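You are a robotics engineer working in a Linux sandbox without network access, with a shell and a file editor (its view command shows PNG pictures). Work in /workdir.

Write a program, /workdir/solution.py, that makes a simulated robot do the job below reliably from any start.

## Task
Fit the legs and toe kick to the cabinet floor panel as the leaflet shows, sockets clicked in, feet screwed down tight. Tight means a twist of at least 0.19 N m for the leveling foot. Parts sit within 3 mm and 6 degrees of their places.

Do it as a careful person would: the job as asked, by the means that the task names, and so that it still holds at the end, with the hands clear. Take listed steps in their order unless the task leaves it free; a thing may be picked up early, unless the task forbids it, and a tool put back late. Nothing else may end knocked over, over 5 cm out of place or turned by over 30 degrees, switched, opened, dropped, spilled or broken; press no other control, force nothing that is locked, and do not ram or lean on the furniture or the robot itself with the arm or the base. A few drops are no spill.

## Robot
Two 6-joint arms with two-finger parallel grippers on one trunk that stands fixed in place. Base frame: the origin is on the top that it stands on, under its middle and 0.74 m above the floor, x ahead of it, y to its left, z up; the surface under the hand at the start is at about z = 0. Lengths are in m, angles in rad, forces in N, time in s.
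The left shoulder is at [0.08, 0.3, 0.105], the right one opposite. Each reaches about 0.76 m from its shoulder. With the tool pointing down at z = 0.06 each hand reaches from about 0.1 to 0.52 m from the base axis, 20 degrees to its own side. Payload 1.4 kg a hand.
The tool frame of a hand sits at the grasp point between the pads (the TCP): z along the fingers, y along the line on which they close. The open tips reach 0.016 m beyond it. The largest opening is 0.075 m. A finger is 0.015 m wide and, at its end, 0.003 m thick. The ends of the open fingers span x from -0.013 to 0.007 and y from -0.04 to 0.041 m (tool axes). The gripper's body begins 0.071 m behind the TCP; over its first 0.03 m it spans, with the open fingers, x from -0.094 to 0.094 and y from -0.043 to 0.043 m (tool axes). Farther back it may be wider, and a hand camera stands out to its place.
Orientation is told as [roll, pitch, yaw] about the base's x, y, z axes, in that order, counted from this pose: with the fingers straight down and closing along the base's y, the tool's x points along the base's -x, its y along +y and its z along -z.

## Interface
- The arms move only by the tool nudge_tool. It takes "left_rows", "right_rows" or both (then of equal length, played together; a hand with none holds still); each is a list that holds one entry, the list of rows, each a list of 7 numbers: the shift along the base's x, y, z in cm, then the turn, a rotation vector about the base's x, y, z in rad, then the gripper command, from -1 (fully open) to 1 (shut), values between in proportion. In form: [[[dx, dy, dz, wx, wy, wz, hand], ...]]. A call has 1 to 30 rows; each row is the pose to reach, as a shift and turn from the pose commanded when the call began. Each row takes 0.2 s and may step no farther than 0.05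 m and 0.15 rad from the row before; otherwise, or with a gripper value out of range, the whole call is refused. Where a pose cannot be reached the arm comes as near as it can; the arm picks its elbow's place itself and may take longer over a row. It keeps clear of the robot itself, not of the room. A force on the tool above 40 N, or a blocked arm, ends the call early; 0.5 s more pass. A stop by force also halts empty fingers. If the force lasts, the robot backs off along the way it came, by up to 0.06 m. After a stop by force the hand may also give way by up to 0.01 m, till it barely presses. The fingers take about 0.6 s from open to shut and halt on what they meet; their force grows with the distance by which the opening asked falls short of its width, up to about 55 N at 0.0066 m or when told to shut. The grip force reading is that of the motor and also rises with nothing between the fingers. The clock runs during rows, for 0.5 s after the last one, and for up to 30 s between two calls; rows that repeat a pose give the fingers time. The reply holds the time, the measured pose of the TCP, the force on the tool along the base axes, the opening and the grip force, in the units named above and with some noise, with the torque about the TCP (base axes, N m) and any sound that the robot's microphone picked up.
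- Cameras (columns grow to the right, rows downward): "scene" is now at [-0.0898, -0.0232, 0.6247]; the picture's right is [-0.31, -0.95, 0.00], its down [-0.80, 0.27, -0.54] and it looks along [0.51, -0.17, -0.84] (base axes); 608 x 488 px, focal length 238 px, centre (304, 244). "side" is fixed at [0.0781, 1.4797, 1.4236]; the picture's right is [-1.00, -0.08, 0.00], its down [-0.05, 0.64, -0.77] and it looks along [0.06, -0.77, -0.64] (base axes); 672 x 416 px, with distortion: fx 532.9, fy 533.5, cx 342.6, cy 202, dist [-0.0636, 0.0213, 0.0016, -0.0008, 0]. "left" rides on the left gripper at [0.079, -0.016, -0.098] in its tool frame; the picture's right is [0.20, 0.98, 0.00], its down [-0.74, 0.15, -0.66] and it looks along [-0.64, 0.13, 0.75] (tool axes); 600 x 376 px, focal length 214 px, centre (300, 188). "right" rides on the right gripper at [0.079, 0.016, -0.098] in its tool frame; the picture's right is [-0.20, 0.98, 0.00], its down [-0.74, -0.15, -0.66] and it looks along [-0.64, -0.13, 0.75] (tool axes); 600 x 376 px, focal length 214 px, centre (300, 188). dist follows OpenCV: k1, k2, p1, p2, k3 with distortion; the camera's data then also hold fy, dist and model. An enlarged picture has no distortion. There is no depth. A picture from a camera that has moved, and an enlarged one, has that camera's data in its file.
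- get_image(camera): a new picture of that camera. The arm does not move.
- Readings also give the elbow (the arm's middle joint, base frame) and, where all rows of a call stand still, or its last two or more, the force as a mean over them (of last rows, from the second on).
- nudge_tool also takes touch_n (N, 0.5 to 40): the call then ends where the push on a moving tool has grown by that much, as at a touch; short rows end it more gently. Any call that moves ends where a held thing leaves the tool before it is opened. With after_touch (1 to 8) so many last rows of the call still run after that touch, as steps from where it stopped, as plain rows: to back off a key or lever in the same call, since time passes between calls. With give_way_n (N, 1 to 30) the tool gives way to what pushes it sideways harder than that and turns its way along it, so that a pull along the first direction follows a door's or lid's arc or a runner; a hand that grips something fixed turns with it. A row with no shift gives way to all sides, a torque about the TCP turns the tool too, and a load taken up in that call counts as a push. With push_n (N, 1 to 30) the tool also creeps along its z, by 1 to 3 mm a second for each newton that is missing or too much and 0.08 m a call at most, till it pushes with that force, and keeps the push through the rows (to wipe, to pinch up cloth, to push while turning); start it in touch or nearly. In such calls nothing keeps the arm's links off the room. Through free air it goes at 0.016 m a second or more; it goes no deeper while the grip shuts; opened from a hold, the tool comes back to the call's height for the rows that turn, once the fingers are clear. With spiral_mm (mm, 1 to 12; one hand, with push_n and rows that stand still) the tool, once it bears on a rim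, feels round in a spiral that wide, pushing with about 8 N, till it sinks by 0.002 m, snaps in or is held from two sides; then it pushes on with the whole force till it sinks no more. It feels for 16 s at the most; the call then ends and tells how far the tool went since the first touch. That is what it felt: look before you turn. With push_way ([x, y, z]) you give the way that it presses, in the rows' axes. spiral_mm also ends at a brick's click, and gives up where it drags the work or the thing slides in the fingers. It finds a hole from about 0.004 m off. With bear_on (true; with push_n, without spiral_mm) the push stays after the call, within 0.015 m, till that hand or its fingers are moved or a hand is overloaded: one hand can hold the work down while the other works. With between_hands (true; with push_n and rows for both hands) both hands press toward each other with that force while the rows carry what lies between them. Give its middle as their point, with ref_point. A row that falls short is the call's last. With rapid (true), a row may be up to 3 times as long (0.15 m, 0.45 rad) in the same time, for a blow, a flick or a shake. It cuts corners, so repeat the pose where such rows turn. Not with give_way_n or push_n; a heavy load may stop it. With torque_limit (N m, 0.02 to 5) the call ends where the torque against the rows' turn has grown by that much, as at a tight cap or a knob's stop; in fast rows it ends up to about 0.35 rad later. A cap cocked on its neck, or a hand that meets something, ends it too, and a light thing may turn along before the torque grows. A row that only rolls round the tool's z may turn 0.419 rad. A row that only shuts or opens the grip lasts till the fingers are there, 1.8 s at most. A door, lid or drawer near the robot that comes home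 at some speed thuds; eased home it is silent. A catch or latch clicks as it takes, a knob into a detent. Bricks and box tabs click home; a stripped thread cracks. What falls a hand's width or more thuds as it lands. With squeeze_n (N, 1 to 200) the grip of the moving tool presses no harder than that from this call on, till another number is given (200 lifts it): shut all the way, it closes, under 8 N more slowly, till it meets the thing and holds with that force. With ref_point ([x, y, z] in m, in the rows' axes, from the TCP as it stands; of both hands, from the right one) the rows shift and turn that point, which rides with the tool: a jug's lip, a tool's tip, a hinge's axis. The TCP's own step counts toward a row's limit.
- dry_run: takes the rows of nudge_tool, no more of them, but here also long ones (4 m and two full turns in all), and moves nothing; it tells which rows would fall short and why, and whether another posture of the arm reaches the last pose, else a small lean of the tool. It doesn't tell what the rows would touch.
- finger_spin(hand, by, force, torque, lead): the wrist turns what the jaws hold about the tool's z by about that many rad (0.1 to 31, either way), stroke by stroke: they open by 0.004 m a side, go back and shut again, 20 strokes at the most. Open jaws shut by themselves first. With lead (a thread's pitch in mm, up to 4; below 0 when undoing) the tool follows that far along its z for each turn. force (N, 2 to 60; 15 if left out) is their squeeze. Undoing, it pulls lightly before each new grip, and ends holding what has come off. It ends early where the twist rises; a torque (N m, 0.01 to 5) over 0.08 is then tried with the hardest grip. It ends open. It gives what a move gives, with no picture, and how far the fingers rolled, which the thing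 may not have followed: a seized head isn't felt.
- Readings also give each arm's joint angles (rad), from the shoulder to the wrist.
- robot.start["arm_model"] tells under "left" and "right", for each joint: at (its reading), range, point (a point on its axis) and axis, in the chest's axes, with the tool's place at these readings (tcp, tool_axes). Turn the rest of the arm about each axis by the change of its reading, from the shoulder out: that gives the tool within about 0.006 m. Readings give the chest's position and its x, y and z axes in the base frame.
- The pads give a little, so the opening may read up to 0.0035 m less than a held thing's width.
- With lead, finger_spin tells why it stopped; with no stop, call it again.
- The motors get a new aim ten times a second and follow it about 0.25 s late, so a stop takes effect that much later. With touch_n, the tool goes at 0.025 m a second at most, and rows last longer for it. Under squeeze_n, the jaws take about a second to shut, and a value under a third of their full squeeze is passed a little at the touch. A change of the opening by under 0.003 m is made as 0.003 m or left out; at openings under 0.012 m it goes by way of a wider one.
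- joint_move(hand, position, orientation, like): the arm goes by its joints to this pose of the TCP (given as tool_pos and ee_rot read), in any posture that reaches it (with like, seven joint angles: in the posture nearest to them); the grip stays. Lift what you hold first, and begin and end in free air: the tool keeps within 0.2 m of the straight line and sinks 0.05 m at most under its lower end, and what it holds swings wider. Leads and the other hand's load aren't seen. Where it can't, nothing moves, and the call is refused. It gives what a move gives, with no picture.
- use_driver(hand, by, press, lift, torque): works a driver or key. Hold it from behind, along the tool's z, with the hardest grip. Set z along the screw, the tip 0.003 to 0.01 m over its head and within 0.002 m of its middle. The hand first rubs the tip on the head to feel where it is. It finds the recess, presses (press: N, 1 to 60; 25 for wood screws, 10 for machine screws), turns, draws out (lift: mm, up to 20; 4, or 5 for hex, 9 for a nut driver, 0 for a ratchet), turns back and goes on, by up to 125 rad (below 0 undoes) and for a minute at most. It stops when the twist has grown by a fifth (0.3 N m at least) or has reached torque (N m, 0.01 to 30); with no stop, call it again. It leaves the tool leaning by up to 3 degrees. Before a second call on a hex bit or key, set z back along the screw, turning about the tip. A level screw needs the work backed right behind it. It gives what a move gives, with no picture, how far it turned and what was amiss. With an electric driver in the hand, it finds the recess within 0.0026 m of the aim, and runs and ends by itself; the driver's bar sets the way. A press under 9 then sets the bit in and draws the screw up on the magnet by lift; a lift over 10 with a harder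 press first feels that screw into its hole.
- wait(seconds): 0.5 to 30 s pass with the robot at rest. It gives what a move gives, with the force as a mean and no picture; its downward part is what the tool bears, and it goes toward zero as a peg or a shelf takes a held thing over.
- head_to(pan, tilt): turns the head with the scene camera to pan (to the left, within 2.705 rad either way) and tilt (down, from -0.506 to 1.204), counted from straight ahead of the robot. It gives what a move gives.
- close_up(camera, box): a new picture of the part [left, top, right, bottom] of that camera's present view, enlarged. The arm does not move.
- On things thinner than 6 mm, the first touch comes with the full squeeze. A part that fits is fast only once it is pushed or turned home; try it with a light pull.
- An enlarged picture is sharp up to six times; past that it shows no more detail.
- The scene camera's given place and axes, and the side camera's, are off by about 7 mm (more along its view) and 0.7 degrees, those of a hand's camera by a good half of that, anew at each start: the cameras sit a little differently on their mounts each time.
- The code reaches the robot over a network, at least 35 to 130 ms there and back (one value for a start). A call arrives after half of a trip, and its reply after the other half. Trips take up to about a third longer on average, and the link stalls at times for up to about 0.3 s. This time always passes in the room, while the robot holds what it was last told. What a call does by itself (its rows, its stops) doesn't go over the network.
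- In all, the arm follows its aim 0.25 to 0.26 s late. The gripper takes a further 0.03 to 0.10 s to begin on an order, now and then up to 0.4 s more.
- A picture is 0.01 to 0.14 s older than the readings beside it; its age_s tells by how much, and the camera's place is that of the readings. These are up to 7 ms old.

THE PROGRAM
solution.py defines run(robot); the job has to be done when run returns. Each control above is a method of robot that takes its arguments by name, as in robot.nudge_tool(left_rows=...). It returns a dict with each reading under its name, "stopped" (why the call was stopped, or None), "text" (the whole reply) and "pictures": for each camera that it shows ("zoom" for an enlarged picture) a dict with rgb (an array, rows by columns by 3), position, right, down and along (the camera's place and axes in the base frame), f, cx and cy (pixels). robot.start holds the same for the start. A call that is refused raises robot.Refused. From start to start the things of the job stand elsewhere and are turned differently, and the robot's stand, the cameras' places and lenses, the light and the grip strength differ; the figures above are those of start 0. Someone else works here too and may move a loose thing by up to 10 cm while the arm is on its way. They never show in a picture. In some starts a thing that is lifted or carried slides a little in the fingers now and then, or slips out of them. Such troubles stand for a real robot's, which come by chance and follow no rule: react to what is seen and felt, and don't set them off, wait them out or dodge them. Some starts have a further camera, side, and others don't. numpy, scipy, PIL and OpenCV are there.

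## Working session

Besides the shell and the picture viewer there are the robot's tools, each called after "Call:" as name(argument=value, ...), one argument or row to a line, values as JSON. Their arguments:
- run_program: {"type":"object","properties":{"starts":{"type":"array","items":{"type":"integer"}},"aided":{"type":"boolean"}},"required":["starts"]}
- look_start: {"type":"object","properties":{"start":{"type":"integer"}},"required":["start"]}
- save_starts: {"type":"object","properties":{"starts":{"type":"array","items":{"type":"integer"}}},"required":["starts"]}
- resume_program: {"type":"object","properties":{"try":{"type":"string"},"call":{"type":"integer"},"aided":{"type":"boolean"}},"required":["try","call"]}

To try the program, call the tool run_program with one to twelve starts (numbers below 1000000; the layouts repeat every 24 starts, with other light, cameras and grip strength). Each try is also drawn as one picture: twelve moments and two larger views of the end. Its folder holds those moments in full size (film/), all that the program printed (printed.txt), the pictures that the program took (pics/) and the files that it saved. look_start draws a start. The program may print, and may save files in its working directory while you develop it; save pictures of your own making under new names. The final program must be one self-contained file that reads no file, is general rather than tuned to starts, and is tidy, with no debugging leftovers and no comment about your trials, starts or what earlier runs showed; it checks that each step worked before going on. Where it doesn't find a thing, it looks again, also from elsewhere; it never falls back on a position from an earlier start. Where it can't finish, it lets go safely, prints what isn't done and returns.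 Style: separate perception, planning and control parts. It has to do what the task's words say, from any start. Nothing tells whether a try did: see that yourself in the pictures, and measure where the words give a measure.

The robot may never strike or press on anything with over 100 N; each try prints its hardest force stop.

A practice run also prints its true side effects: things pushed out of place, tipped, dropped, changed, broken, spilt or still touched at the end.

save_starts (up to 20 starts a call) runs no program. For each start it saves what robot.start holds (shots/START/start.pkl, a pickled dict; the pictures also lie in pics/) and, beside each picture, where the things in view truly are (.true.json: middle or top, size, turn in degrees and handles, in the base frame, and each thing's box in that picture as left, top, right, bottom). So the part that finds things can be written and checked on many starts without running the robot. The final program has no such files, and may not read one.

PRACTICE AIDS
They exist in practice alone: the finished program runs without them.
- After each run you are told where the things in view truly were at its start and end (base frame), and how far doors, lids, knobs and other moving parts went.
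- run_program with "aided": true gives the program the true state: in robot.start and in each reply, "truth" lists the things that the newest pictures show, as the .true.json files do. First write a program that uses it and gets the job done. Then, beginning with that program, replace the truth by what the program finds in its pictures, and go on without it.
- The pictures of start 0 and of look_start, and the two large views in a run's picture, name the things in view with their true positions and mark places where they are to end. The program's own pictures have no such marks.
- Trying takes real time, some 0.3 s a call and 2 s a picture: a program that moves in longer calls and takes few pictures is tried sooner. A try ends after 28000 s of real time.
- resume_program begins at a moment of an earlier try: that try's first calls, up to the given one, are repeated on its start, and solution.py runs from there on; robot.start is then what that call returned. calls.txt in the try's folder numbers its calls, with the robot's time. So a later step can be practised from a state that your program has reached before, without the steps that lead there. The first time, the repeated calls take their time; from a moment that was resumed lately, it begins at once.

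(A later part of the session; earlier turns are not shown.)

```bash
cd /workdir && cat src/55_scene.py src/60_planning.py
```

```text
# ======================================================================================
# Perception: the scene, and what one picture tells about it
# ======================================================================================

CELL = 0.04
CELLS = np.array(list(itertools.product(np.arange(-0.1, 0.66, CELL), np.arange(-0.7, 0.71, CELL), [0.0])))
FIT_FLOOR = variances([0.15 * MM] * 3, [0.12 * DEG] * 3)


def lying(sideways, turn):
    """The spread of a pose that rests on a level surface."""
    return variances(sideways, sideways, 0.3 * MM, 0.2 * DEG, 0.2 * DEG, turn)


class Scene:
    def __init__(self, start):
        self.estimate = Filter()
        self.arms = {hand: ArmModel(hand, start, self.estimate) for hand in HANDS}
        self.things = [Thing(kind, self.estimate) for kind in KINDS for _ in range(kind.count)]
        self.panel, self.board, self.leaflet = self.things[:3]
        self.calibrated, self.empty_stands, self.hunches = False, [], []
        self.viewpoints, self.refusals = ({hand: [] for hand in HANDS} for _ in range(2))
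        self.random, self.whim = np.random.default_rng(0), 0.0

    def all(self, kind):
        return [thing for thing in self.things if thing.kind is kind]

    def known(self):
        return [thing for thing in self.things if thing.known]

    def missing(self):
        return [thing for thing in self.things if thing.pose.value is None]

    def loose(self, kind):
        return [thing for thing in self.all(kind) if thing.known and not thing.fitted]

    def likely_cells(self):
        """What is missing most likely lies where it was last seen, where there was a hunch, or near its fellows."""
        kinds = {thing.kind for thing in self.missing()}
        leads = [(thing.last_seen, 0.11, 20) for thing in self.missing() if thing.last_seen is not None]
        leads += [(place, 0.04, 20) for kind, place, _ in self.hunches if kind in kinds and self.is_free(place + 0.03 * Z, 0)]
        leads += [(thing.frame[:3, 3], 0.18, 4) for kind in kinds for thing in self.loose(kind)]
        bumps = [weight * np.exp(-(length(CELLS - place) / width) ** 2) for place, width, weight in leads]
        return 1 + np.max(bumps + [np.zeros(len(CELLS))], axis=0)

    def floor(self, point, kind):
        """The height at which a part of this kind rests there."""
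        if self.panel.known and PANEL.shape.distance(apply(inverse(self.panel.frame), point))[0] < 1 * MM:
            return PANEL_TOP
        return FIXTURE_FLOOR if kind in STANDS else 0.0

    def bodies(self, but=()):
        """The shape and pose of everything on the table that is known."""
        stands = [(STANDS[thing.kind], thing.frame) for thing in self.known() if thing.in_stand] + self.empty_stands
        return [(thing.shape, thing.frame) for thing in self.known() if thing not in but] + stands

    def blockers(self, arm, camera, but=None):
        """What may stand in a hand camera's sight: shapes, their poses in the camera's frame, and margins."""
        tool, view = inverse(arm.mount.value), inverse(camera)
        fingers = [(FINGERS[side], tool @ shift(y=side * arm.opening / 2), 1.5 * MM) for side in FINGERS]
        margins = {PANEL.shape: -0.5 * MM, STANDS[POST]: -6 * MM, STANDS[BOARD]: -4 * MM}
        bodies = [(shape, view @ frame, margins.get(shape, 1 * MM)) for shape, frame in self.bodies([but])]
        return [(PALM, tool, 2 * MM)] + fingers + bodies

    def cells_in_sight(self, arm, camera, picture):
        """For each cell of the table, how much of a part on it would show, if it is near and steeply seen."""
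        near = (length(CELLS - camera[:3, 3]) < 0.5) & (length(CELLS[:, :2] - camera[:2, 3]) < 1.7 * camera[2, 3])
        points = (CELLS[near, None] + np.vstack([ring(0.025, 0.02, 4), 0.04 * Z])).reshape(-1, 3)
        share = np.zeros(len(CELLS))
        shown = EdgeFit(picture, None, self.blockers(arm, camera)).unblocked(apply(inverse(camera), points))
        share[near] = shown.reshape(-1, 5).mean(axis=1)
        return share

    def is_free(self, point, room):
        return all(shape.distance(apply(inverse(frame), point))[0] > room for shape, frame in self.bodies())


class View:
    """One picture from a hand's camera."""

    def __init__(self, scene, hand, data):
        self.scene, self.arm, self.picture = scene, scene.arms[hand], Picture.of(data)
        self.arm.read(self.arm.chain.backward(camera_pose(data) @ inverse(self.arm.read_mount)))

    @property
    def camera(self):
        return self.arm.frame @ self.arm.mount.value

    def fit(self, shape, thing=None, picture=None):
        return EdgeFit(picture or self.picture, shape, self.scene.blockers(self.arm, self.camera, thing))

    def predict(self, thing):
        return self.arm.camera().inverse() @ thing.belief()

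    def prior(self, thing):
        belief = self.predict(thing)
        return belief.frame, self.scene.estimate.spread_of(belief)

    def accept(self, thing, match):
        """Takes a match into the filter; a distant or poor one counts for less."""
        thing.misses = 0
        doubt = max(1, length(match.frame[:3, 3]) / 0.22) * (20 if thing.kind is LEAFLET else 1 if match.quality > 0.5 else 4)
        self.scene.estimate.correct(lambda: self.predict(thing), match, doubt ** 2 * FIT_FLOOR)

    def calibrate_mount(self):
        """The fingers show in every picture, and so tell how the camera sits on the hand."""
        eye = self.arm.read_mount[:3, 3]

        def predict():
            return self.arm.mount.belief().inverse() @ Belief(shift(*eye))

        fit = EdgeFit(self.picture, finger_edges(self.arm.opening, eye))
        match = fit.best(predict().frame, self.scene.estimate.spread_of(predict()))
        note("mount", self.arm.hand, match and match.quality)  #DEV
        if match and match.quality > 0.45:
            self.scene.estimate.correct(predict, match, variances([0.5 * MM] * 3, [0.2 * DEG] * 3))

    def track(self, thing, leeway=1.0):
        """Refits a known thing.  Returns whether it was seen, or None if the picture can't tell."""
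        frame, spread = self.prior(thing)
        fit, small = self.fit(thing.shape, thing), thing.shape.radius < 0.1
        size = self.picture.focal * thing.shape.radius / length(apply(frame, thing.shape.middle)[0])
        shown = len(fit.edges(frame, most=10 ** 4))
        share = shown / max(1, len(thing.shape.edges_from(inverse(frame)[:3, 3])))
        if size < 15 or shown < 25 or share < (0.4 if small else 0.1):
            return None
        match = fit.best(frame, spread)
        seen = bool(match and match.quality > (0.36 if small else 0.5) and match.surprise < 30)
        if not seen or match.quality < 0.6:
            slope, extra = self.predict(thing).slope[:, thing.pose.span], leeway ** 2 * thing.leeway()
            other = fit.best(frame, spread + slope @ extra @ slope.T)
            if other and other.count > 45 and other.quality > max(0.48 if small else 0.58, seen and match.quality + 0.09):
                note("   MOVED", thing.kind.name, match and round(match.quality, 2), 1e3 * difference(self.camera @ other.frame, thing.frame))  #DEV
                thing.loosen(extra)
                match, seen = other, True
        note_fit("track", self, thing, match, seen)  #DEV
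        if seen:
            self.accept(thing, match)
        elif share > (0.7 if small else 0.3) and size > 22:
            thing.misses += 1
        return seen

    def track_all(self):
        """Refits the known things in the picture, the panel first and then from near to far."""
        eye = self.camera[:3, 3]
        order = sorted(self.scene.known(), key=lambda t: (t is not self.scene.panel, length(t.frame[:3, 3] - eye)))
        return {thing: self.track(thing) for thing in order if thing.kind is not LEAFLET}

    def find_spin(self, thing):
        """Finds how a part is turned about its own axis, once its place is known."""
        frame, fit = self.predict(thing).frame, self.fit(thing.kind.shape, thing)
        turn = fit.slot_spin(frame) if thing.kind is CLIP else fit.best_spin(frame, thing.kind.period)
        note("spin", thing.kind.name, turn and round(turn / DEG), getattr(fit, "scores", ""))  #DEV
        if turn is not None and (abs(turn) > 7 * DEG or not thing.spin_known):
            thing.pose.value, thing.spin_known = thing.pose.value @ spin(turn), True
            axis = np.r_[0, 0, 0, thing.pose.value[:3, 2]]
            thing.loosen(np.outer(axis, axis) * (5 * DEG) ** 2)
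            self.track(thing)

    def try_pose(self, thing, frame, spread):
        thing.put(None, frame, spread)
        match = self.fit(thing.shape, thing).best(*self.prior(thing))
        thing.put(None, None, 0 * spread)
        return match

    def adopt(self, thing, frame, spread, match):
        thing.put(None, frame, spread)
        thing.in_stand = thing.kind in STANDS and abs(frame[2, 3] - FIXTURE_FLOOR) < 1 * MM
        self.accept(thing, match)
        note_fit("FOUND", self, thing, match, True)  #DEV

    def find_panel(self):
        panel, blue, spread = self.scene.panel, self.picture.blue_only(), lying(0.02, 6 * DEG)
        tries = []
        for frame in scan_label(blue, self.camera):
            panel.put(None, frame, spread)
            guess, prior = self.prior(panel)
            rough = self.fit(PANEL.probe, panel, blue).best(guess, prior)
            if rough and rough.quality > 0.3:
                narrowed = np.linalg.inv(np.linalg.inv(prior) + 0.05 * rough.information)
                match = self.fit(PANEL.shape, panel).best(rough.frame, narrowed)
                tries += [(match, frame)] if match else []
                note_fit("try", self, panel, match, None)  #DEV
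            panel.put(None, None, 0 * spread)
        match, frame = max(tries, key=lambda item: item[0].quality, default=(None, None))
        if match and match.quality > 0.55 and match.count > 150:
            self.adopt(panel, frame, spread, match)

    def find_long(self, thing, rails, least_quality, least_count):
        """Looks for a big thing along the picture's straight lines; one of its ends has to show as well."""
        def inside(point):
            return 0 < point[0] < 0.7 and abs(point[1]) < 0.7 and self.scene.is_free(point, 0.01)

        def plausible(frame):
            faces_robot = thing.kind is not LEAFLET or frame[:2, 0] @ frame[:2, 3] > 0.6 * length(frame[:2, 3])
            spine = thing.shape.middle * (1, 0, 0.2) + np.outer(np.linspace(-0.17, 0.17, 7), Y)
            return faces_robot and all(self.scene.is_free(point, 0.005) for point in apply(frame, spine))

        spread = variances(0.015, 0.015, 0.5 * MM, 0.3 * DEG, 0.3 * DEG, 2.5 * DEG)
        fit, tries = self.fit(thing.shape), []
        for frame in itertools.islice(filter(plausible, scan_lines(fit, self.camera, rails, inside)[:40]), 6):
            match = self.try_pose(thing, frame, spread)
            note_fit("try", self, thing, match, None, frame)  #DEV
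            if match and match.count >= least_count and match.quality > least_quality:
                edges = fit.edges(match.frame)
                ends = edges[abs(edges[:, 4]) < 0.5]
                if len(ends) >= 12 and self.picture.agreement(match.frame[None], ends, 1.0).mean() > 0.55:
                    tries.append((match, frame))
        if tries:
            match, frame = max(tries, key=lambda item: item[0].quality)
            self.adopt(thing, frame, spread, match)

    def colour_fits(self, kind, frame):
        """Clips are orange, feet are grey, and sockets and posts are black."""
        radius, height = {SOCKET: (0.018, SOCKET_HEIGHT), CLIP: (0.0225, 0.022), POST: (0.012, POST_SHOULDER),
                          FOOT: (0.015, FOOT_HEIGHT)}[kind]
        red, green, blue = colour = self.picture.colour_at(apply(frame, ring(radius, height, 16)))
        around = self.picture.colour_at(apply(frame, ring(0.05, 0, 24)))
        orange, darkness = (red - green) / (red + green + 10), colour.mean() / (around.mean() + 1)
        self.colour = np.round([orange, darkness, (red - blue) / (red + blue + 10)], 2)  #DEV
        return orange > 0.17 if kind is CLIP else orange < 0.17 and (darkness > 0.55 if kind is FOOT else darkness < 1.5)

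    def convinces(self, kind, match):
        """A fair match is only a hunch, till a picture from elsewhere bears it out."""
        place, eye = (self.camera @ match.frame)[:3, 3], self.camera[:3, 3]
        repeated = any(kind is sort and length(place - there) < 8 * MM and length(eye - seen_from) > 0.05
                       for sort, there, seen_from in self.scene.hunches)
        self.scene.hunches.append((kind, place, eye))
        return repeated or match.quality > 0.53 and match.count > 50 and length(place - eye) < 0.43

    def find_small(self, cells):
        spread, tries = lying(6 * MM, 0.5 * DEG), []
        for kind in (SOCKET, CLIP, POST, FOOT):
            blank = next((thing for thing in self.scene.missing() if thing.kind is kind), None)
            if blank is None:
                continue
            centres = [cell + self.scene.floor(cell, kind) * Z for cell in cells]
            frames = scan_patches(self.fit(kind.probe), self.camera, [pose()], centres, CELL)
            frames = [shift(*frame[:2, 3], self.scene.floor(frame[:3, 3] * (1, 1, 0), kind)) for frame in frames]
            frames = [frame for frame in frames if self.scene.is_free(apply(frame, kind.probe.middle), 0.015)]
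            for frame in apart(frames, 0.012)[:8]:
                match = self.try_pose(blank, frame, spread)
                if match and match.count > 44 and match.quality > 0.43 and self.colour_fits(kind, match.frame):
                    tries.append((match, frame, kind))
                note_fit("try", self, blank, match, getattr(self, "colour", None), frame)  #DEV
        for match, frame, kind in sorted(tries, key=lambda item: -item[0].quality):
            blank = next((thing for thing in self.scene.missing() if thing.kind is kind), None)
            if blank is None or not self.scene.is_free(apply(frame, kind.probe.middle), 0.015):
                continue
            if self.convinces(kind, match):
                self.adopt(blank, frame, spread, match)
                if kind is CLIP:
                    self.find_spin(blank)

    def find_missing(self):
        """Looks for all that is not known yet, and returns which cells were searched."""
        scene = self.scene
        if not scene.panel.known:
            self.find_panel()
        in_sight = scene.cells_in_sight(self.arm, self.camera, self.picture)
        if not scene.calibrated:
            return in_sight > 0.9
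        if not scene.board.known:
            rest = shift(BOARD_THICKNESS / 2, 0, FIXTURE_FLOOR)
            self.find_long(scene.board, [(rest, FIXTURE_FLOOR + BOARD_HEIGHT)], 0.68, 130)
        if scene.leaflet.known and self.track(scene.leaflet) is False:
            scene.leaflet.forget()
        if scene.panel.known and not scene.leaflet.known:
            self.find_long(scene.leaflet, [(pose(), 0.002)], 0.68, 70)
        self.find_small(CELLS[in_sight > 0.3])
        return scene.cells_in_sight(self.arm, self.camera, self.picture) > 0.9


def apart(frames, distance):
    kept = []
    for frame in frames:
        if all(length(frame[:3, 3] - other[:3, 3]) > distance for other in kept):
            kept.append(frame)
    return kept


# ======================================================================================
# Planning: free space, paths and viewpoints
# ======================================================================================

FAR = 0.05
TRAVEL_MARGIN = 0.018
JOINT_WEIGHTS = np.array([1.0, 1.0, 1.0, 0.5, 0.5, 0.3])
WRIST = 9


def remoteness(postures, others):
    """How far each posture is from the nearest of the others."""
    return np.min(length((postures[:, None] - np.reshape(others, (-1, 6))) * JOINT_WEIGHTS), axis=1, initial=np.inf)


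def link_spheres(joints):
    """Spheres along the upper arm, the forearm and, from the index WRIST on, the wrist."""
    spans = [(1, 2, (0.15, 0.4, 0.7, 1.0), 0.04), (2, 3, (0.2, 0.4, 0.6, 0.8, 1.0), 0.04), (3, 4, (0.5, 1.0), 0.04)]
    centres = [(1 - t) * joints[..., a, :] + t * joints[..., b, :] for a, b, ts, _ in spans for t in ts]
    return np.stack(centres, axis=-2), np.array([radius for _, _, ts, radius in spans for _ in ts])


def arm_spheres(arm, postures, on_tool):
    tools, joints = arm.frames(postures)
    centres, radii = link_spheres(joints)
    return np.concatenate([centres, apply(tools, on_tool[:, :3])], axis=-2), np.r_[radii, on_tool[:, 3]]


class Space:
    """The room that one arm has, with its fingers this far apart and perhaps with a load in them."""

    def __init__(self, scene, hand, opening, load=None, but=(), extra=(), alone=False):
        self.arm, self.on_tool, self.refusals = scene.arms[hand], hand_spheres(opening), scene.refusals[hand]
        if load:
            skin = apply(load.pose.value, load.shape.skin())
            self.on_tool = np.vstack([self.on_tool, np.c_[skin, np.zeros(len(skin))]])
        self.bodies = [(shape, pose()) for shape in (TABLE, SURROUNDINGS, MAST)] + list(extra)
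        self.bodies += scene.bodies(but=[load, *but])
        self.bases = [arm.base.value for arm in scene.arms.values()]
        other = next(arm for arm in scene.arms.values() if arm is not self.arm)
        self.other = None if alone else arm_spheres(other, other.angles, hand_spheres(other.opening)[-24:])

    def clearances(self, postures):
        """For each posture, the gap to each body, counted up to FAR."""
        centres, radii = arm_spheres(self.arm, postures, self.on_tool)
        gaps = [self.gap(shape, frame, centres[:, 1:], radii[1:]) for shape, frame in self.bodies]
        gaps.append(self.own_gap(centres, radii))
        if self.other:
            gaps.append(self.sphere_gap(centres, radii, self.other[0][None], self.other[1] + 0.01))
        return np.minimum(np.transpose(gaps), FAR)

    def own_gap(self, centres, radii):
        """The gap from the hand to the arms' bases and to its upper arm."""
        gaps = [self.gap(ARM_BASE, frame, centres[:, WRIST:], radii[WRIST:]) for frame in self.bases]
        return np.min(gaps + [self.sphere_gap(centres[:, WRIST + 2:], radii[WRIST + 2:], centres[:, :3], radii[:3])], axis=0)

    @staticmethod
    def gap(shape, frame, centres, radii):
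        near = length(centres - apply(frame, shape.middle)) < shape.radius + radii + FAR
        gaps = np.full(near.shape, FAR + radii.max())
        if near.any():
            gaps[near] = shape.distance(apply(inverse(frame), centres[near]))
        return (gaps - radii).min(axis=1)

    @staticmethod
    def sphere_gap(centres, radii, others, other_radii):
        gaps = [(length(centres - others[:, k:k + 1]) - radii).min(axis=1) - radius for k, radius in enumerate(other_radii)]
        return np.min(gaps, axis=0)

    def path(self, goal, random):
        """Postures that lead from the present one to the goal, by straight moves of the joints."""
        ends = np.array([self.arm.angles, goal])
        end_gaps, end_tools = self.clearances(ends), self.arm.frames(ends)[0]

        def free(postures, margin):
            away = length(self.arm.frames(postures)[0][:, None, :3, 3] - end_tools[:, :3, 3])
            needed = np.minimum(margin, (end_gaps - 1.5 * MM + 0.15 * away[..., None]).min(axis=1))
            return np.all(self.clearances(postures) >= needed, axis=1)

        def free_between(a, b, margin):
            return free(np.linspace(a, b, 3 + int(length((b - a) * JOINT_WEIGHTS) / 0.03)), margin).all()

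        if free_between(*ends, TRAVEL_MARGIN):
            return [goal]
        for margin, count in ((TRAVEL_MARGIN, 400), (TRAVEL_MARGIN, 1500), (0.6 * TRAVEL_MARGIN, 3000)):
            nodes = self.detours(ends, count, random)
            nodes = np.vstack([ends, nodes[free(nodes, margin + 3 * MM)][:250]])
            route = shortest_route(nodes, lambda a, b: free_between(a, b, margin))
            if route:
                return route
        raise Setback("no free path")

    def detours(self, ends, count, random):
        """Reachable postures scattered round the straight way, mostly above it."""
        between = ends[0] + np.clip(random.uniform(-0.2, 1.2, (count, 1)), 0, 1) * (ends[1] - ends[0])
        tools = self.arm.frames(between)[0]
        scatter = random.normal(size=(count, 6)) * (0.07, 0.07, 0.05, 0.2, 0.2, 0.5) + (0, 0, 0.05, 0, 0, 0)
        scatter *= random.uniform(0.3, 1.3, (count, 1))
        postures = self.arm.postures(pose(rot(scatter[:, 3:]) @ tools[:, :3, :3], tools[:, :3, 3] + scatter[:, :3]))
        return postures[(self.arm.chain.slack(postures) > 0.08) & (remoteness(postures, self.refusals) > 0.2)]


def shortest_route(nodes, is_free):
    """The shortest chain from the first node to the second, testing only the links that it would use."""
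    costs = length((nodes[:, None] - nodes) * JOINT_WEIGHTS) ** 1.3 + 0.15
    tested = set()
    for _ in range(500):
        before = dijkstra(costs, indices=0, return_predecessors=True)[1]
        if before[1] < 0:
            break
        route = [1]
        while route[0]:
            route.insert(0, before[route[0]])
        for link in zip(route, route[1:]):
            if link not in tested and not is_free(*nodes[list(link)]):
                costs[link] = costs[link[::-1]] = np.inf
                break
            tested.add(link)
        else:
            return list(nodes[route[1:]])
    return None


def tool_over(arm, bearing, reach, height, tilt=0.0, roll=0.0):
    """Tool poses in polar terms about the arm's base; the tilt leans the fingers outward."""
    place = pose(rot(-np.multiply.outer(tilt, Y)), np.multiply.outer(reach, X) + np.multiply.outer(height, Z))
    return arm.stand @ spin(bearing) @ place @ spin(roll) @ pose(TOOL_DOWN)


def best_viewpoints(scene, hand, picture, wanted):
    """Postures from which the hand's camera shows the most of the wanted cells, best first, with their worth."""
    arm = scene.arms[hand]
    draws = scene.random.uniform((-1.9, 0.12, 0.15, -0.1, -1.7), (1.9, 0.33, 0.26, 0.7, 1.7), (900, 5))
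    postures = arm.postures(tool_over(arm, *draws.T))
    postures = postures[(arm.chain.slack(postures) > 0.1) & (remoteness(postures, scene.refusals[hand]) > 0.2)]
    space = Space(scene, hand, MAX_OPENING, extra=[(UNSEEN, pose())], alone=True)
    postures = postures[space.clearances(postures).min(axis=1) > TRAVEL_MARGIN]
    cameras = arm.frames(postures)[0] @ arm.mount.value
    points = apply(inverse(cameras), CELLS + 0.025 * Z)
    columns, rows = np.moveaxis(picture.pixels(points) / picture.size, -1, 0)
    clear_of_fingers = (rows < 0.42) | (abs(columns - 0.5) > 0.3) & (rows < 0.7)
    steep = length(CELLS[:, :2] - cameras[:, None, :2, 3]) < 1.5 * cameras[:, None, 2, 3]
    sharp = np.clip((0.5 - length(points)) / 0.12, 0, 1)
    effort = (1 + 0.15 * remoteness(postures, arm.angles)) / np.clip(remoteness(postures, scene.viewpoints[hand]), 0.1, 0.6)
    likely = np.argsort(-((picture.shows(points, 25) * clear_of_fingers * steep * sharp) @ wanted) / effort)[:12]
    return [((scene.cells_in_sight(arm, cameras[k], picture) > 0.9) * sharp[k] @ wanted / effort[k], postures[k])
            for k in likely]
```

```bash
cd /workdir && cat src/65_grips.py src/70_control.py
```

```text
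# ======================================================================================
# Planning: grips and hand-overs
# ======================================================================================

GRIP_STEP = 10 * DEG
LEANS = np.arange(-40, 41, 10) * DEG


def jaw_opening(kind):
    return min(MAX_OPENING, kind.width + 0.024)


def grips_on(kind):
    """Tool poses in the part's frame, by turn about its axis and by lean, and what each costs in itself."""
    turns = np.array([-90, 90]) * DEG if kind is BOARD else np.arange(0, 2 * np.pi - 1e-6, GRIP_STEP)
    leaning = pose(rot(np.outer(LEANS, Y)) @ TOOL_DOWN) @ shift(*-PAD)
    grips = shift(z=kind.grip_height) @ spin(turns)[:, None] @ leaning
    spheres = hand_spheres(kind.width + 0.004)
    gaps = (kind.shape.distance(apply(grips, spheres[:, :3])) - spheres[:, 3]).min(axis=-1)
    return grips, np.where(gaps > 0, (LEANS / (25 * DEG)) ** 2, np.inf)


GRIPS = {kind: grips_on(kind) for kind in KINDS if kind.width}


def pose_costs(space, tools, rise):
    """How awkward it is to come straight down to each of these tool poses; infinite if it can't be done."""
    flat = tools.reshape(-1, 4, 4)
    postures = space.arm.postures(raised(flat, np.array([[0], [0.5], [1]]) * rise))
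    slack = space.arm.chain.slack(postures).min(axis=0)
    refused = remoteness(postures[0], space.refusals)
    costs, reached = np.full(len(flat), np.inf), (slack > 0.06) & (refused > 0.08)
    if reached.any():
        gaps = space.clearances(postures[:, reached].reshape(-1, 6)).reshape(3, reached.sum(), -1).min(axis=0)
        cramped = np.sum(np.maximum(0, 1 - gaps / 0.02) ** 2, axis=1)
        strained = np.maximum(0, 1 - slack[reached] / 0.45) ** 2 + np.maximum(0, 1 - refused[reached] / 0.4)
        effort = remoteness(postures[2, reached], space.arm.angles)
        costs[reached] = np.where(gaps.min(axis=1) > 1 * MM, 4 * cramped + 3 * strained + 0.5 * effort, np.inf)
    return costs.reshape(tools.shape[:-2])


def is_hidden(space, tools, point):
    """For each tool pose, whether something stands between the hand's camera and the point."""
    eyes = (tools @ space.arm.mount.value)[..., None, :3, 3]
    line = (point + np.linspace(0.1, 0.8, 12)[:, None] * (eyes - point)).reshape(-1, 12, 3)
    gaps = [space.gap(shape, frame, line, np.zeros(12)) for shape, frame in space.bodies]
    return (np.min(gaps, axis=0) < 4 * MM).reshape(tools.shape[:-2])


def grip_costs(scene, hand, thing, frame, any_turn=False):
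    """The cost of each grip on a part at this pose; with any_turn, at the best of the poses that look the same."""
    kind, (grips, _) = thing.kind, GRIPS[thing.kind]
    space = Space(scene, hand, jaw_opening(kind), but=[thing], alone=True)
    costs = pose_costs(space, frame @ grips, kind.rise) + scene.random.uniform(0, scene.whim, grips.shape[:2])
    if any_turn:
        stride = int(round(kind.period / (2 * np.pi) * len(grips)))
        costs = np.min([np.roll(costs, k, axis=0) for k in range(0, len(grips), stride)], axis=0)
        return costs if thing.spin_known or kind is CLIP else np.broadcast_to(costs.max(axis=0), costs.shape)
    return costs + 2.5 * is_hidden(space, raised(frame @ grips, kind.rise), apply(frame, kind.shape.middle)[0])


class Carry:
    """One hand takes a part with this grip and brings it to the goal: its seat if final, else a stop on the way."""

    def __init__(self, hand, thing, grip, goal, cost, final):
        self.hand, self.thing, self.grip, self.goal, self.cost, self.final = hand, thing, grip, goal, cost, final
        self.tools = [goal @ grip] if thing.held else [thing.frame @ grip, goal @ grip]


def cheapest(plans):
    return min((plan for plan in plans if plan and np.isfinite(plan.cost)), key=lambda plan: plan.cost, default=None)


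def best_grip(kind, costs):
    grips, own = GRIPS[kind]
    return grips.reshape(-1, 4, 4)[np.argmin(costs + own)], np.min(costs + own)


def plan_arrival(scene, hand, thing, grip, goals, final, cost=0.0):
    """The carry to the handiest of these goals, with any turn that leaves the part looking the same."""
    goals = np.reshape(goals, (-1, 1, 4, 4)) @ spin(np.arange(0, 2 * np.pi - 1e-6, thing.kind.period))
    costs = pose_costs(Space(scene, hand, jaw_opening(thing.kind), but=[thing], alone=True), goals @ grip, thing.kind.rise)
    return Carry(hand, thing, grip, goals.reshape(-1, 4, 4)[costs.argmin()], cost, final) if np.isfinite(costs).any() else None


def plan_carry(scene, hand, thing, goal, final=True):
    if thing.held:
        return plan_arrival(scene, hand, thing, inverse(thing.pose.value), goal, final)
    costs = grip_costs(scene, hand, thing, thing.frame)
    if np.isfinite(costs).any():
        grip, cost = best_grip(thing.kind, costs + grip_costs(scene, hand, thing, goal, any_turn=True))
        return cheapest([plan_arrival(scene, hand, thing, grip, goal, final, cost)])
    return None


def free_spots(scene, thing, hands):
    """Places on the table or the panel where a part can stand clear of all else, the handiest first."""
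    spots = np.array(list(itertools.product(np.arange(0.1, 0.5, 0.02), np.arange(-0.5, 0.5, 0.02), [0.0])))
    on_panel = apply(inverse(scene.panel.frame), spots)
    over = np.all(abs(on_panel[:, :2]) < (0.12 - 0.03, 0.19 - 0.03), axis=1)
    over &= length(on_panel[:, None, :2] - HOLES).min(axis=1) > 0.055
    spots[over, 2] = PANEL_TOP
    bodies = scene.bodies(but=[thing]) + [(MAST, pose())] + [(ARM_BASE, arm.base.value) for arm in scene.arms.values()]
    room = np.min([np.where(over & (shape is PANEL.shape), 1.0, shape.distance(apply(inverse(frame), spots + 0.01 * Z)))
                   for shape, frame in bodies], axis=0)
    reach = np.max([length(spots[:, :2] - scene.arms[hand].chain.base) for hand in hands], axis=0)
    order = np.argsort(np.maximum(reach, 0.3) - np.minimum(room, 0.09))
    return apart([shift(*spot) for spot in spots[order][room[order] > 0.055][:150]], 0.035)


def plan_hand_over(scene, thing, goal):
    """A carry to a stop from which a hand, most often the other one, can take the part on to the goal."""
    own = GRIPS[thing.kind][1]
    takes = {hand: grip_costs(scene, hand, thing, thing.frame) for hand in HANDS}
    gives = {hand: grip_costs(scene, hand, thing, goal, any_turn=True) + own for hand in HANDS}
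    options = []
    for first, second in itertools.product(HANDS, HANDS):
        if np.isinf(takes[first]).all() or np.isinf(gives[second]).all():
            continue
        for spot in free_spots(scene, thing, (first, second))[:4]:
            puts, retakes = (grip_costs(scene, hand, thing, spot) for hand in (first, second))
            for k in range(len(own)):
                onward = (np.roll(retakes, -k, axis=0) + gives[second]).min()
                stop = spot @ spin(2 * np.pi * k / len(own))
                grip, cost = best_grip(thing.kind, takes[first] + np.roll(puts, -k, axis=0))
                options.append(Carry(first, thing, grip, stop, cost + onward, final=False))
    return cheapest(options)


def plan_fitting(scene, things, goal):
    """The best first carry for bringing one of these parts to the goal."""
    nearest = sorted(things, key=lambda thing: length(thing.frame[:3, 3] - goal[:3, 3]))
    hand_overs = filter(None, (plan_hand_over(scene, thing, goal) for thing in nearest if thing.kind is not BOARD))
    return cheapest(plan_carry(scene, hand, thing, goal) for hand in HANDS for thing in things) or next(hand_overs, None)


def plan_putting_down(scene, hand, thing):
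    """A carry that takes a held part, gripped as it is, to a free spot."""
    stops = np.array(free_spots(scene, thing, [hand])[:12])[:, None] @ spin(np.arange(0, thing.kind.period, 20 * DEG))
    return plan_arrival(scene, hand, thing, inverse(thing.pose.value), stops, final=False)


class Strokes:
    """A hand screws a foot down by turning through these grips, again and again."""

    def __init__(self, hand, foot, grips, cost):
        self.hand, self.grip, self.sweep, self.cost = hand, grips[0], (len(grips) - 1) * GRIP_STEP, cost
        self.tools = foot @ grips[[0, len(grips) // 2, -1]]


def plan_strokes(scene, foot):
    grips, own = GRIPS[FOOT]
    frame, options = foot.frame @ shift(z=-THREAD_LENGTH), []
    for hand in HANDS:
        space = Space(scene, hand, MAX_OPENING, but=[foot], alone=True)
        costs = pose_costs(space, frame @ grips, THREAD_LENGTH + 0.02) + own
        for first, leaning in np.argwhere(np.isfinite(costs)):
            turns = (first - np.arange(len(grips))) % len(grips)
            turns = turns[:np.isinf(costs[turns, leaning]).argmax()]
            for count in range(4, len(turns) + 1):
                cost = np.sum(0.3 * costs[turns[:count], leaning] / count) + 60 / count
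                options.append(Strokes(hand, frame, grips[turns[:count], leaning], cost))
    return cheapest(options)


# ======================================================================================
# Control: one arm
# ======================================================================================

TRAIL_STEP = np.repeat([8 * MM, 1.5 * DEG], 3)


class Arm:
    """Moves one arm.  Its joints are springs with friction: they trail their aims, and push as far as these lead."""

    STIFFNESS = np.array([80, 80, 80, 10, 10, 10])
    SHAKE = np.outer([1, 0, -0.8, 0, 0.6, 0, -0.4, 0], [0.010, 0, 0, 0, 0.018, 0.016])

    def __init__(self, robot, scene, hand):
        self.robot, self.scene, self.hand, self.model = robot, scene, hand, scene.arms[hand]
        self.chain, self.aim = self.model.chain, self.model.angles
        self.grip, self.load, self.heard, self.adrift = -1.0, None, "", False
        self.trail, self.twist = np.r_[3 * MM * Z, 0, 0, 0], 0.0

    def take(self, reply):
        rotation = Rotation.from_euler("xyz", reply[self.hand + "_ee_rot"]).as_matrix() @ TOOL_DOWN
        self.model.read(self.chain.backward(pose(rotation, reply[self.hand + "_tool_pos"])))
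        self.model.opening, self.twist = reply[self.hand + "_width"], reply[self.hand + "_ft_torque"][2]
        self.heard += " ".join(line for line in reply["text"].splitlines() if line.startswith("heard"))
        self.reply = reply  #DEV

    def rows(self, aims):
        steps = difference(self.chain.forward(aims), self.chain.forward(self.aim)) * np.repeat([100, 1], 3)
        return {self.hand + "_rows": [np.c_[steps, np.full(len(steps), self.grip)].tolist()]}

    def can_reach(self, tool, rise):
        """Asks the robot, where the hand gets near its body, whether it will come down to this pose and push there."""
        postures = self.model.postures(raised(tool, np.array([0, -0.02, rise])))
        space = Space(self.scene, self.hand, MAX_OPENING, alone=True)
        for posture in postures[space.own_gap(*arm_spheres(self.model, postures, space.on_tool)) < 0.025]:
            if "no clear posture" in self.robot.dry_run(**self.rows(np.linspace(self.aim, posture, 9)[1:]))["text"]:
                self.scene.refusals[self.hand].append(postures[0])
                note("REFUSED", self.hand, tool[:3, 3], postures[0])  #DEV
                return False
        return True

    def send(self, aims, grip=None):
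        """Plays a row for each aim, and more where the step to it is too long."""
        aims, self.grip = self.spaced(aims, 0.045, at_least=1), self.grip if grip is None else grip
        for batch in np.array_split(aims, 1 + (len(aims) - 1) // 30):
            reply = self.robot.nudge_tool(**self.rows(batch))
            self.take(reply)
            note_move(self, None)  #DEV
            short = re.search(r"out of reach.*?\(row (\d+): (.*?);", reply["text"])
            if reply["stopped"]:
                self.aim, self.adrift = self.model.angles, True
                raise Stopped(reply["stopped"])
            if short:
                self.aim, self.adrift = np.vstack([self.aim, batch])[int(short[1]) - 1:][:2].mean(axis=0), True
                self.scene.refusals[self.hand].append(self.model.angles)
                raise Stopped(short[2])
            self.aim = batch[-1]

    def anchor(self):
        """Rows count from the pose last commanded, which a stop leaves unknown: this commands one outright."""
        angles, tool = self.model.angles, self.chain.forward(self.model.angles)
        orientation = Rotation.from_matrix(tool[:3, :3] @ TOOL_DOWN).as_euler("xyz")
        self.take(self.robot.joint_move(hand=self.hand, position=tool[:3, 3].tolist(), orientation=orientation.tolist(),
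                                        like=np.insert(angles, 2, 0.0).tolist()))
        self.aim, self.adrift = angles, False
        note_move(self, "ANCHOR")  #DEV

    def spaced(self, aims, pace, at_least=0):
        """Aims along straight moves of the joints through these, with the tool going at most so far in a row."""
        fine = np.vstack([self.aim] + [np.linspace(a, b, 9)[1:] for a, b in zip([self.aim, *aims], aims)])
        tools = self.chain.forward(fine)
        steps = difference(tools[1:], tools[:-1])
        rows = np.maximum(length(steps[:, :3]) / pace, length(steps[:, 3:]) / 0.135).reshape(-1, 8) + 1e-9
        if at_least:
            rows *= np.ceil(rows.sum(axis=1, keepdims=True)) / rows.sum(axis=1, keepdims=True)
        rows = np.r_[0, np.cumsum(rows)]
        marks = np.linspace(0, rows[-1], 1 + max(1, int(np.ceil(rows[-1] - 1e-6))))[1:]
        return np.transpose([np.interp(marks, rows, joint) for joint in fine.T])

    def postures(self, tools):
        postures = self.model.postures(tools)
        if not np.isfinite(postures).all() or self.chain.slack(postures).min() < -0.1:
            raise Setback("out of reach")
        return postures

    def travel(self, goal, extra=(), opening=None):
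        """Goes round the obstacles to a posture."""
        if self.adrift:
            self.anchor()
        width = max(self.model.opening, opening or 0)
        for via in Space(self.scene, self.hand, width, self.load, extra=extra).path(goal, self.scene.random):
            self.send(self.spaced([via], 0.035), None if opening is None else grip_command(opening))

    def move(self, tool, pace=0.015):
        """Moves the tool straight to a pose."""
        start = self.model.frame
        step = difference(tool, start)
        shares = np.linspace(0, 1, 2 + int(length(step[:3]) / 0.015 + length(step[3:]) / 0.2))[1:]
        self.send(self.spaced(self.postures(nudged(start, np.outer(shares, step))), pace))

    def rise(self, height):
        self.move(raised(self.model.frame, height))

    def get_clear(self):
        """Rises, as far as the arm can, till the hand and its load are off everything."""
        heights = np.arange(0, 0.081, 0.008)
        postures = self.model.postures(raised(self.model.frame, heights))
        gaps = Space(self.scene, self.hand, self.model.opening, self.load, alone=True).clearances(postures).min(axis=1)
        reachable = np.minimum.accumulate(self.chain.slack(postures)) > 0
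        best = np.argmax(np.minimum(gaps, 0.012) * reachable + reachable + (gaps < 0.012) * 0.01 * heights)
        if best:
            self.rise(heights[best] + 2 * MM)

    def descend(self, tool, height=0.02, free=True):
        """Comes straight down on a pose from so high above it, and returns by how much it missed.

        A fading shake at the top frees the joints that hardly turn on the way down.  If the way is free, how far
        the tool trails is learnt for the next time.
        """
        aimed = nudged(tool, -self.trail)
        way = self.postures(raised(aimed, np.linspace(height, 0, 2 + int(height / 0.008))))
        below = (aimed[2, 3] + height - self.model.frame[2, 3]) > 0.008
        lift = [self.postures(raised(self.model.frame, 0.008))] if below else []
        self.send(np.vstack([*lift, way[0], way[0] + self.SHAKE, way[1:]]))
        miss = difference(self.model.frame, tool)
        learnt = free * np.clip(np.repeat([0.7, 0.5], 3) * miss, -TRAIL_STEP, TRAIL_STEP)
        self.trail = np.clip(self.trail + learnt, -2 * TRAIL_STEP, 2 * TRAIL_STEP)
        return miss

    def pushing(self, tools, force, sideways=np.zeros(3)):
        """Aims at which the tool, held at these poses, pushes down with this force and so much sideways."""
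        postures = self.postures(tools)
        tool, axes, joints = self.chain.frames(postures)
        levers = np.cross(axes, apply(tool, [self.load.pose.value[:3, 3] if self.load else PAD]) - joints)
        push = sideways - np.multiply.outer(force, Z)
        return postures + (levers @ push[..., None])[..., 0] / self.STIFFNESS

    def holds(self, kind):
        return -5 * MM < self.model.opening - kind.width < 2.5 * MM

    def set_grip(self, command):
        self.send(np.array([self.aim] * 2), command)

    def look(self, zoom_on=None):
        """A picture from this hand's camera; enlarged, if points in the room are given to zoom on."""
        if zoom_on is None:
            return View(self.scene, self.hand, self.robot.get_image(camera=self.hand)["pictures"][self.hand])
        whole = self.robot.start["pictures"][self.hand]
        size = np.array(whole["rgb"].shape[1::-1])
        points = apply(inverse(self.model.frame @ self.model.mount.value), zoom_on)
        pixels = points[:, :2] / points[:, 2:] * whole["f"] + (whole["cx"], whole["cy"])
        half = size / 2 * np.clip(((np.ptp(pixels, axis=0) + 20) / size).max(), 0.3, 1.0)
        middle = np.clip((pixels.min(axis=0) + pixels.max(axis=0)) / 2, half, size - half)
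        box = np.r_[middle - half, middle + half].astype(int).tolist()
        return View(self.scene, self.hand, self.robot.close_up(camera=self.hand, box=box)["pictures"]["zoom"])


def grip_command(opening):
    return float(np.clip(1 - 2 * opening / MAX_OPENING, -1, 1))
```

```bash
cd /workdir && cat src/75_joints.py; cat dev/hooks.py
```

```text
# ======================================================================================
# Control: making the joints
# ======================================================================================

JOLT = variances(0.3 * MM, 0.3 * MM, 0, 0, 0, 0.1 * DEG)


class Joint:
    """Puts the part that an arm holds over a seat into it."""

    BEATS = np.arange(24)
    SWELL = np.r_[np.linspace(0.2, 1, 20), 0.8, 0.4, 0, 0]
    STIR = 2.6 * SWELL[:, None] * np.c_[np.cos(1.05 * BEATS), np.sin(1.05 * BEATS), 0 * BEATS]
    WAG = 2.5 * DEG * SWELL * np.sin(0.65 * BEATS)

    def __init__(self, arm, seat, turn, look):
        self.arm, self.part, self.seat, self.turn, self.look = arm, arm.load, seat, turn, look

    @property
    def home(self):
        return self.arm.scene.panel.frame @ self.seat.on_panel @ self.turn

    @property
    def height(self):
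        return self.part.frame[2, 3] - self.home[2, 3]

    @property
    def offset(self):
        return (self.part.frame[:3, 3] - self.home[:3, 3]) * (1, 1, 0)

    @property
    def sunk(self):
        note("   at", 1e3 * difference(self.part.frame, raised(self.home, self.seat.depth)))  #DEV
        return self.seat.depth - self.height

    def tool(self, height, offset=np.zeros(3), turn=0.0):
        """The tool's poses with the part so high over its place, and shifted and turned."""
        steps = np.broadcast_arrays(offset + np.multiply.outer(height, Z), np.multiply.outer(turn, Z))
        return nudged(self.home, np.concatenate(steps, axis=-1)) @ inverse(self.part.pose.value)

    def rehearse(self):
        """Makes the downward stroke just short of the rim till the arm hits its mark, and looks from there."""
        for _ in range(3):
            miss = self.arm.descend(self.tool(self.seat.depth + 6 * MM))
            if length(miss[:2]) < 1.1 * MM and abs(miss[2]) < 1.5 * MM:
                break
        self.look()

    def stir(self, offset, force):
        self.arm.send(self.arm.pushing(self.tool(self.height - 1 * MM, offset, self.WAG), force, self.STIR))
        self.arm.scene.panel.loosen(4 * JOLT)

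    def enter(self, aside):
        """Sets the part on the opening and, unless it sinks in at once, stirs it about there under a light push."""
        arm = self.arm
        arm.descend(self.tool(self.seat.depth - 2.5 * MM, aside), 0.022, free=False)
        arm.send(arm.pushing(self.tool(self.height - np.array([0, 1, 2, 2]) * MM, self.offset), np.array([3, 5, 5, 5])))
        arm.scene.panel.loosen(JOLT)
        if self.sunk < 3.8 * MM:
            self.stir(aside, 5.0)
        return self.sunk > 2.4 * MM

    def press(self, force):
        arm, offset = self.arm, self.offset
        arm.heard = ""
        with contextlib.suppress(Stopped):
            arm.send(arm.pushing(self.tool(np.linspace(self.height, 0, 6), offset), 4.0))
            arm.send(arm.pushing(self.tool(np.zeros(8), offset), force * np.array([2, 4, 6, 7, 8, 8, 8, 8]) / 8))
            arm.send(arm.pushing(self.tool(np.zeros(3), offset), force * np.array([3, 2, 1]) / 4))
        arm.send(arm.postures(self.tool(np.zeros(2), offset)))
        note("   pushed", force, 1e3 * difference(self.part.frame, self.home), arm.heard)  #DEV

    def push_home(self):
        """Pushes the part ever harder, as long as it is in its opening.  Returns whether it went home."""
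        for force in self.seat.forces:
            self.press(force)
            if "snap" in self.arm.heard if self.seat.clicks else self.height < 2.5 * MM:
                return True
            self.look()
            if length(self.offset) > 3 * MM or self.sunk < 2 * MM:
                break
            if self.height < 1.3 * MM and lean(self.part.frame) < 3 * DEG:
                return True
            self.stir(np.zeros(3), 6.0)
        return False

    def make(self):
        for attempt in range(5):
            self.rehearse()
            if self.enter(attempt * 0.35 * MM * (spin(2.4 * attempt) @ np.r_[X, 0])[:3]) and self.push_home():
                return
            self.arm.rise(self.sunk + 0.012)
            if self.arm.adrift:
                self.arm.anchor()
            self.look()
        raise Setback(f"the {self.part.kind.name} doesn't go in")


class Thread:
    """Screws a foot down its stud stroke by stroke, in short steps near the end, till the wrist feels it tight."""

    TIGHT = 0.28
    GAP = 0.072

    def __init__(self, arm, foot, post, strokes):
        self.arm, self.foot, self.post, self.grip, self.sweep = arm, foot, post, strokes.grip, strokes.sweep
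        self.running, self.strained = [0.12], 0.0

    @property
    def height(self):
        return (inverse(self.post.pose.value) @ self.foot.pose.value)[2, 3] - POST_SHOULDER

    def tools(self, angles):
        """The tool's poses so far into a stroke."""
        upright = pose(self.arm.scene.panel.frame[:3, :3], self.foot.frame[:3, 3])
        return upright @ spin(-angles) @ self.grip

    def turn(self, start, end):
        """Turns the gripped foot on, and returns by how much the twist exceeds that of a running thread."""
        angles = np.linspace(start, end, 1 + int(np.ceil((end - start) / 0.13)))[1:]
        self.arm.send(self.arm.pushing(raised(self.tools(angles), -angles * THREAD_PITCH / (2 * np.pi)), 2.0))
        excess = self.arm.twist - np.median(self.running)
        if excess < 0.1:
            self.running.append(self.arm.twist)
        self.strained = self.strained + end - start if excess > 0.7 * self.TIGHT else 0.0
        note("   turned", round(end, 2), "h %.1f" % (1e3 * self.height), self.arm.twist, round(excess, 2), self.arm.heard)  #DEV
        return excess

    def stroke(self):
        """Returns the angle that the foot was turned by, and whether it is tight."""
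        angle, step = 0.0, self.sweep if self.height > 3.5 * MM else 0.2
        while angle < self.sweep - 1e-6:
            start, angle = angle, min(self.sweep, angle + step)
            excess = self.turn(start, angle)
            if excess > self.TIGHT or self.strained > 0.5:
                return angle, True
            step = float(np.clip(self.TIGHT + 0.03 - excess, 0.06, 0.2))
        return angle, False

    def tighten(self):
        arm = self.arm
        for _ in range(int(45 / self.sweep)):
            arm.set_grip(1.0)
            if not arm.holds(FOOT):
                raise Setback("the fingers missed the foot")
            angle, tight = self.stroke()
            arm.send(arm.postures(self.tools(np.array([angle] * 2))), grip_command(self.GAP))
            self.foot.pose.value = raised(self.foot.pose.value, -angle * THREAD_PITCH / (2 * np.pi))
            self.foot.loosen(variances(0.2 * MM, 0.2 * MM, 0.7 * MM, 0, 0, 0))
            arm.scene.panel.loosen(JOLT)
            arm.send(arm.spaced(arm.postures(self.tools(np.linspace(angle, 0, 9))), 0.035))
            arm.look().track_all()
            note("   foot", tight, 1e3 * self.height)  #DEV
            if tight and self.height < 2.2 * MM:
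                return
            if tight:
                raise Setback("the foot jams before it is down")
        raise Setback("the foot doesn't get tight")

# ---------------- dev hooks ----------------
import pickle, time
class DEVS: out=None; truth=[]; n=0; draw=None; t0=time.time(); log=None
class Logged:
    def __init__(s,robot):
        s.r=robot; s.start=robot.start; s.Refused=robot.Refused; DEVS.t0=time.time()
        DEVS.log=open('log.pkl','wb'); DEVS.out=open('out.txt','w'); s.dump('start',{},robot.start,0)
        np.set_printoptions(precision=2,suppress=True,linewidth=190)
    def dump(s,name,kw,r,dt):
        d=dict(r); d['pictures']={c:{k:(v if k!='rgb' else cv2.imencode('.jpg',v,[1,97,cv2.IMWRITE_JPEG_SAMPLING_FACTOR,cv2.IMWRITE_JPEG_SAMPLING_FACTOR_444])[1]) for k,v in p.items()} for c,p in (r.get('pictures') or {}).items()}
        if r.get('truth'): DEVS.truth=r['truth']
        pickle.dump((DEVS.n,name,kw,d,dt),DEVS.log); DEVS.log.flush()
    def __getattr__(s,name):
        if name.startswith('__') or name=='r': raise AttributeError(name)
        def f(**kw):
            t=time.time(); DEVS.n+=1; r=getattr(s.r,name)(**kw); s.dump(name,kw,r,time.time()-t); return r
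        return f
def note(*a): print("[%d %.0fs]"%(DEVS.n,time.time()-DEVS.t0),*a,file=DEVS.out,flush=True)
NAMES={'floor panel':('base floor','cabinet floor panel')}
def truth_of(kind,frame):
    c=apply(frame,kind.shape.middle)[0]
    ts=[t for t in DEVS.truth if t['name'] in NAMES.get(kind.name,(kind.name,))]
    if not ts: return ''
    t=min(ts,key=lambda t:length(np.array(t['centre'])-c))
    return 'err %s yaw %.1f tilt %s/%.1f'%(np.round(1e3*(c-t['centre']),1),wrapped(heading(frame)/DEG-90-t['yaw'],min(180,kind.period/DEG)),t.get('tilt'),lean(frame)/DEG)
def note_fit(tag,view,thing,m,extra,frame=None):
    if m is None: return note('   ',tag,thing.kind.name,None)
    W=view.camera@m.frame
    if tag!='try' or m.quality>0.35: note('   ',tag,thing.kind.name,'q %.2f n %d s %.1f'%(m.quality,m.count,m.surprise),'d %.2f'%length(m.frame[:3,3]),np.round(1e3*W[:3,3]).astype(int),extra,truth_of(thing.kind,W))
    if DEVS.draw: DEVS.draw(tag,view,thing,m,extra)
def note_scene(scene):
    note('missing',[t.kind.name for t in scene.missing()])
def note_move(arm,opt):
    r=arm.reply; h=arm.hand
    note('  move',h,'t %.1f'%r['t'],'tool',np.round(1e3*arm.model.frame[:3,3],1),'lead',np.round(1e3*(arm.aim-arm.model.angles)).astype(int),'F',r[h+'_contact_force'],'T',r[h+'_ft_torque'],'w',r[h+'_width'],opt or '',('STOP '+r['stopped'][11:75]) if r['stopped'] else '',*[l for l in r['text'].split('\n') if not l.startswith(('left','right','chest','head','t:','stopped','truth'))])
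def _names():
    g=globals(); d={id(v):k for k,v in g.items() if isinstance(v,(type,Kind,Shape)) and getattr(v,'__module__',None)==Kind.__module__}
    return d
def checkpoint(job,**more):
    names=_names()
    class P(pickle.Pickler):
        def persistent_id(s,o):
            if isinstance(o,Logged): return 'ROBOT'
            if isinstance(o,Picture): return 'PICTURE'
            return names.get(id(o))
    with open('ck_%d.pkl'%DEVS.n,'wb') as f: P(f).dump((job,more,DEVS.n,job.arms['left'].robot.start['pictures']['left']['f']))
    note('checkpoint',DEVS.n,list(more))
def restore(robot,run,n):
    start=pickle.load(open('/workdir/runs/%s/log.pkl'%run,'rb'))[3]
    for p in start['pictures'].values(): p['rgb']=cv2.imdecode(p['rgb'],1)
    class R:
        def __getattr__(s,k): return start if k=='start' else getattr(robot,k)
    lg=Logged(R())
    class U(pickle.Unpickler):
        def persistent_load(s,k): return lg if k=='ROBOT' else Picture.of(start['pictures']['right']) if k=='PICTURE' else globals()[k]
    job,more,DEVS.n,_=U(open('/workdir/runs/%s/ck_%d.pkl'%(run,n),'rb')).load()
    return job,more
def wrench(arm):
    h=arm.hand; W=np.r_[arm.reply[h+'_contact_force'],arm.reply[h+'_ft_torque']]
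    tool,axes,joints=arm.chain.frames(arm.model.angles); J=np.c_[np.cross(axes,tool[:3,3]-joints),axes]
    return J@W
def true_near(kind,p):
    ts=[t for t in DEVS.truth if t['name'] in NAMES.get(kind.name,(kind.name,))]
    return min(ts,key=lambda t:length(np.array(t['centre'])-p)) if ts else None
def refresh(job):
    old=job.seats; job.seats=leaflet_seats()
    for a,b in zip(old,job.seats): b.part,b.done=a.part,a.done
def go_on(robot,run,n):
    job,more=restore(robot,run,n); refresh(job)
    for seat in job.seats:
        if not seat.done:
            if not job.persist(lambda: job.complete(seat)): break
    job.persist(job.withdraw,4); print([s.kind.name for s in job.seats if not s.done])
```

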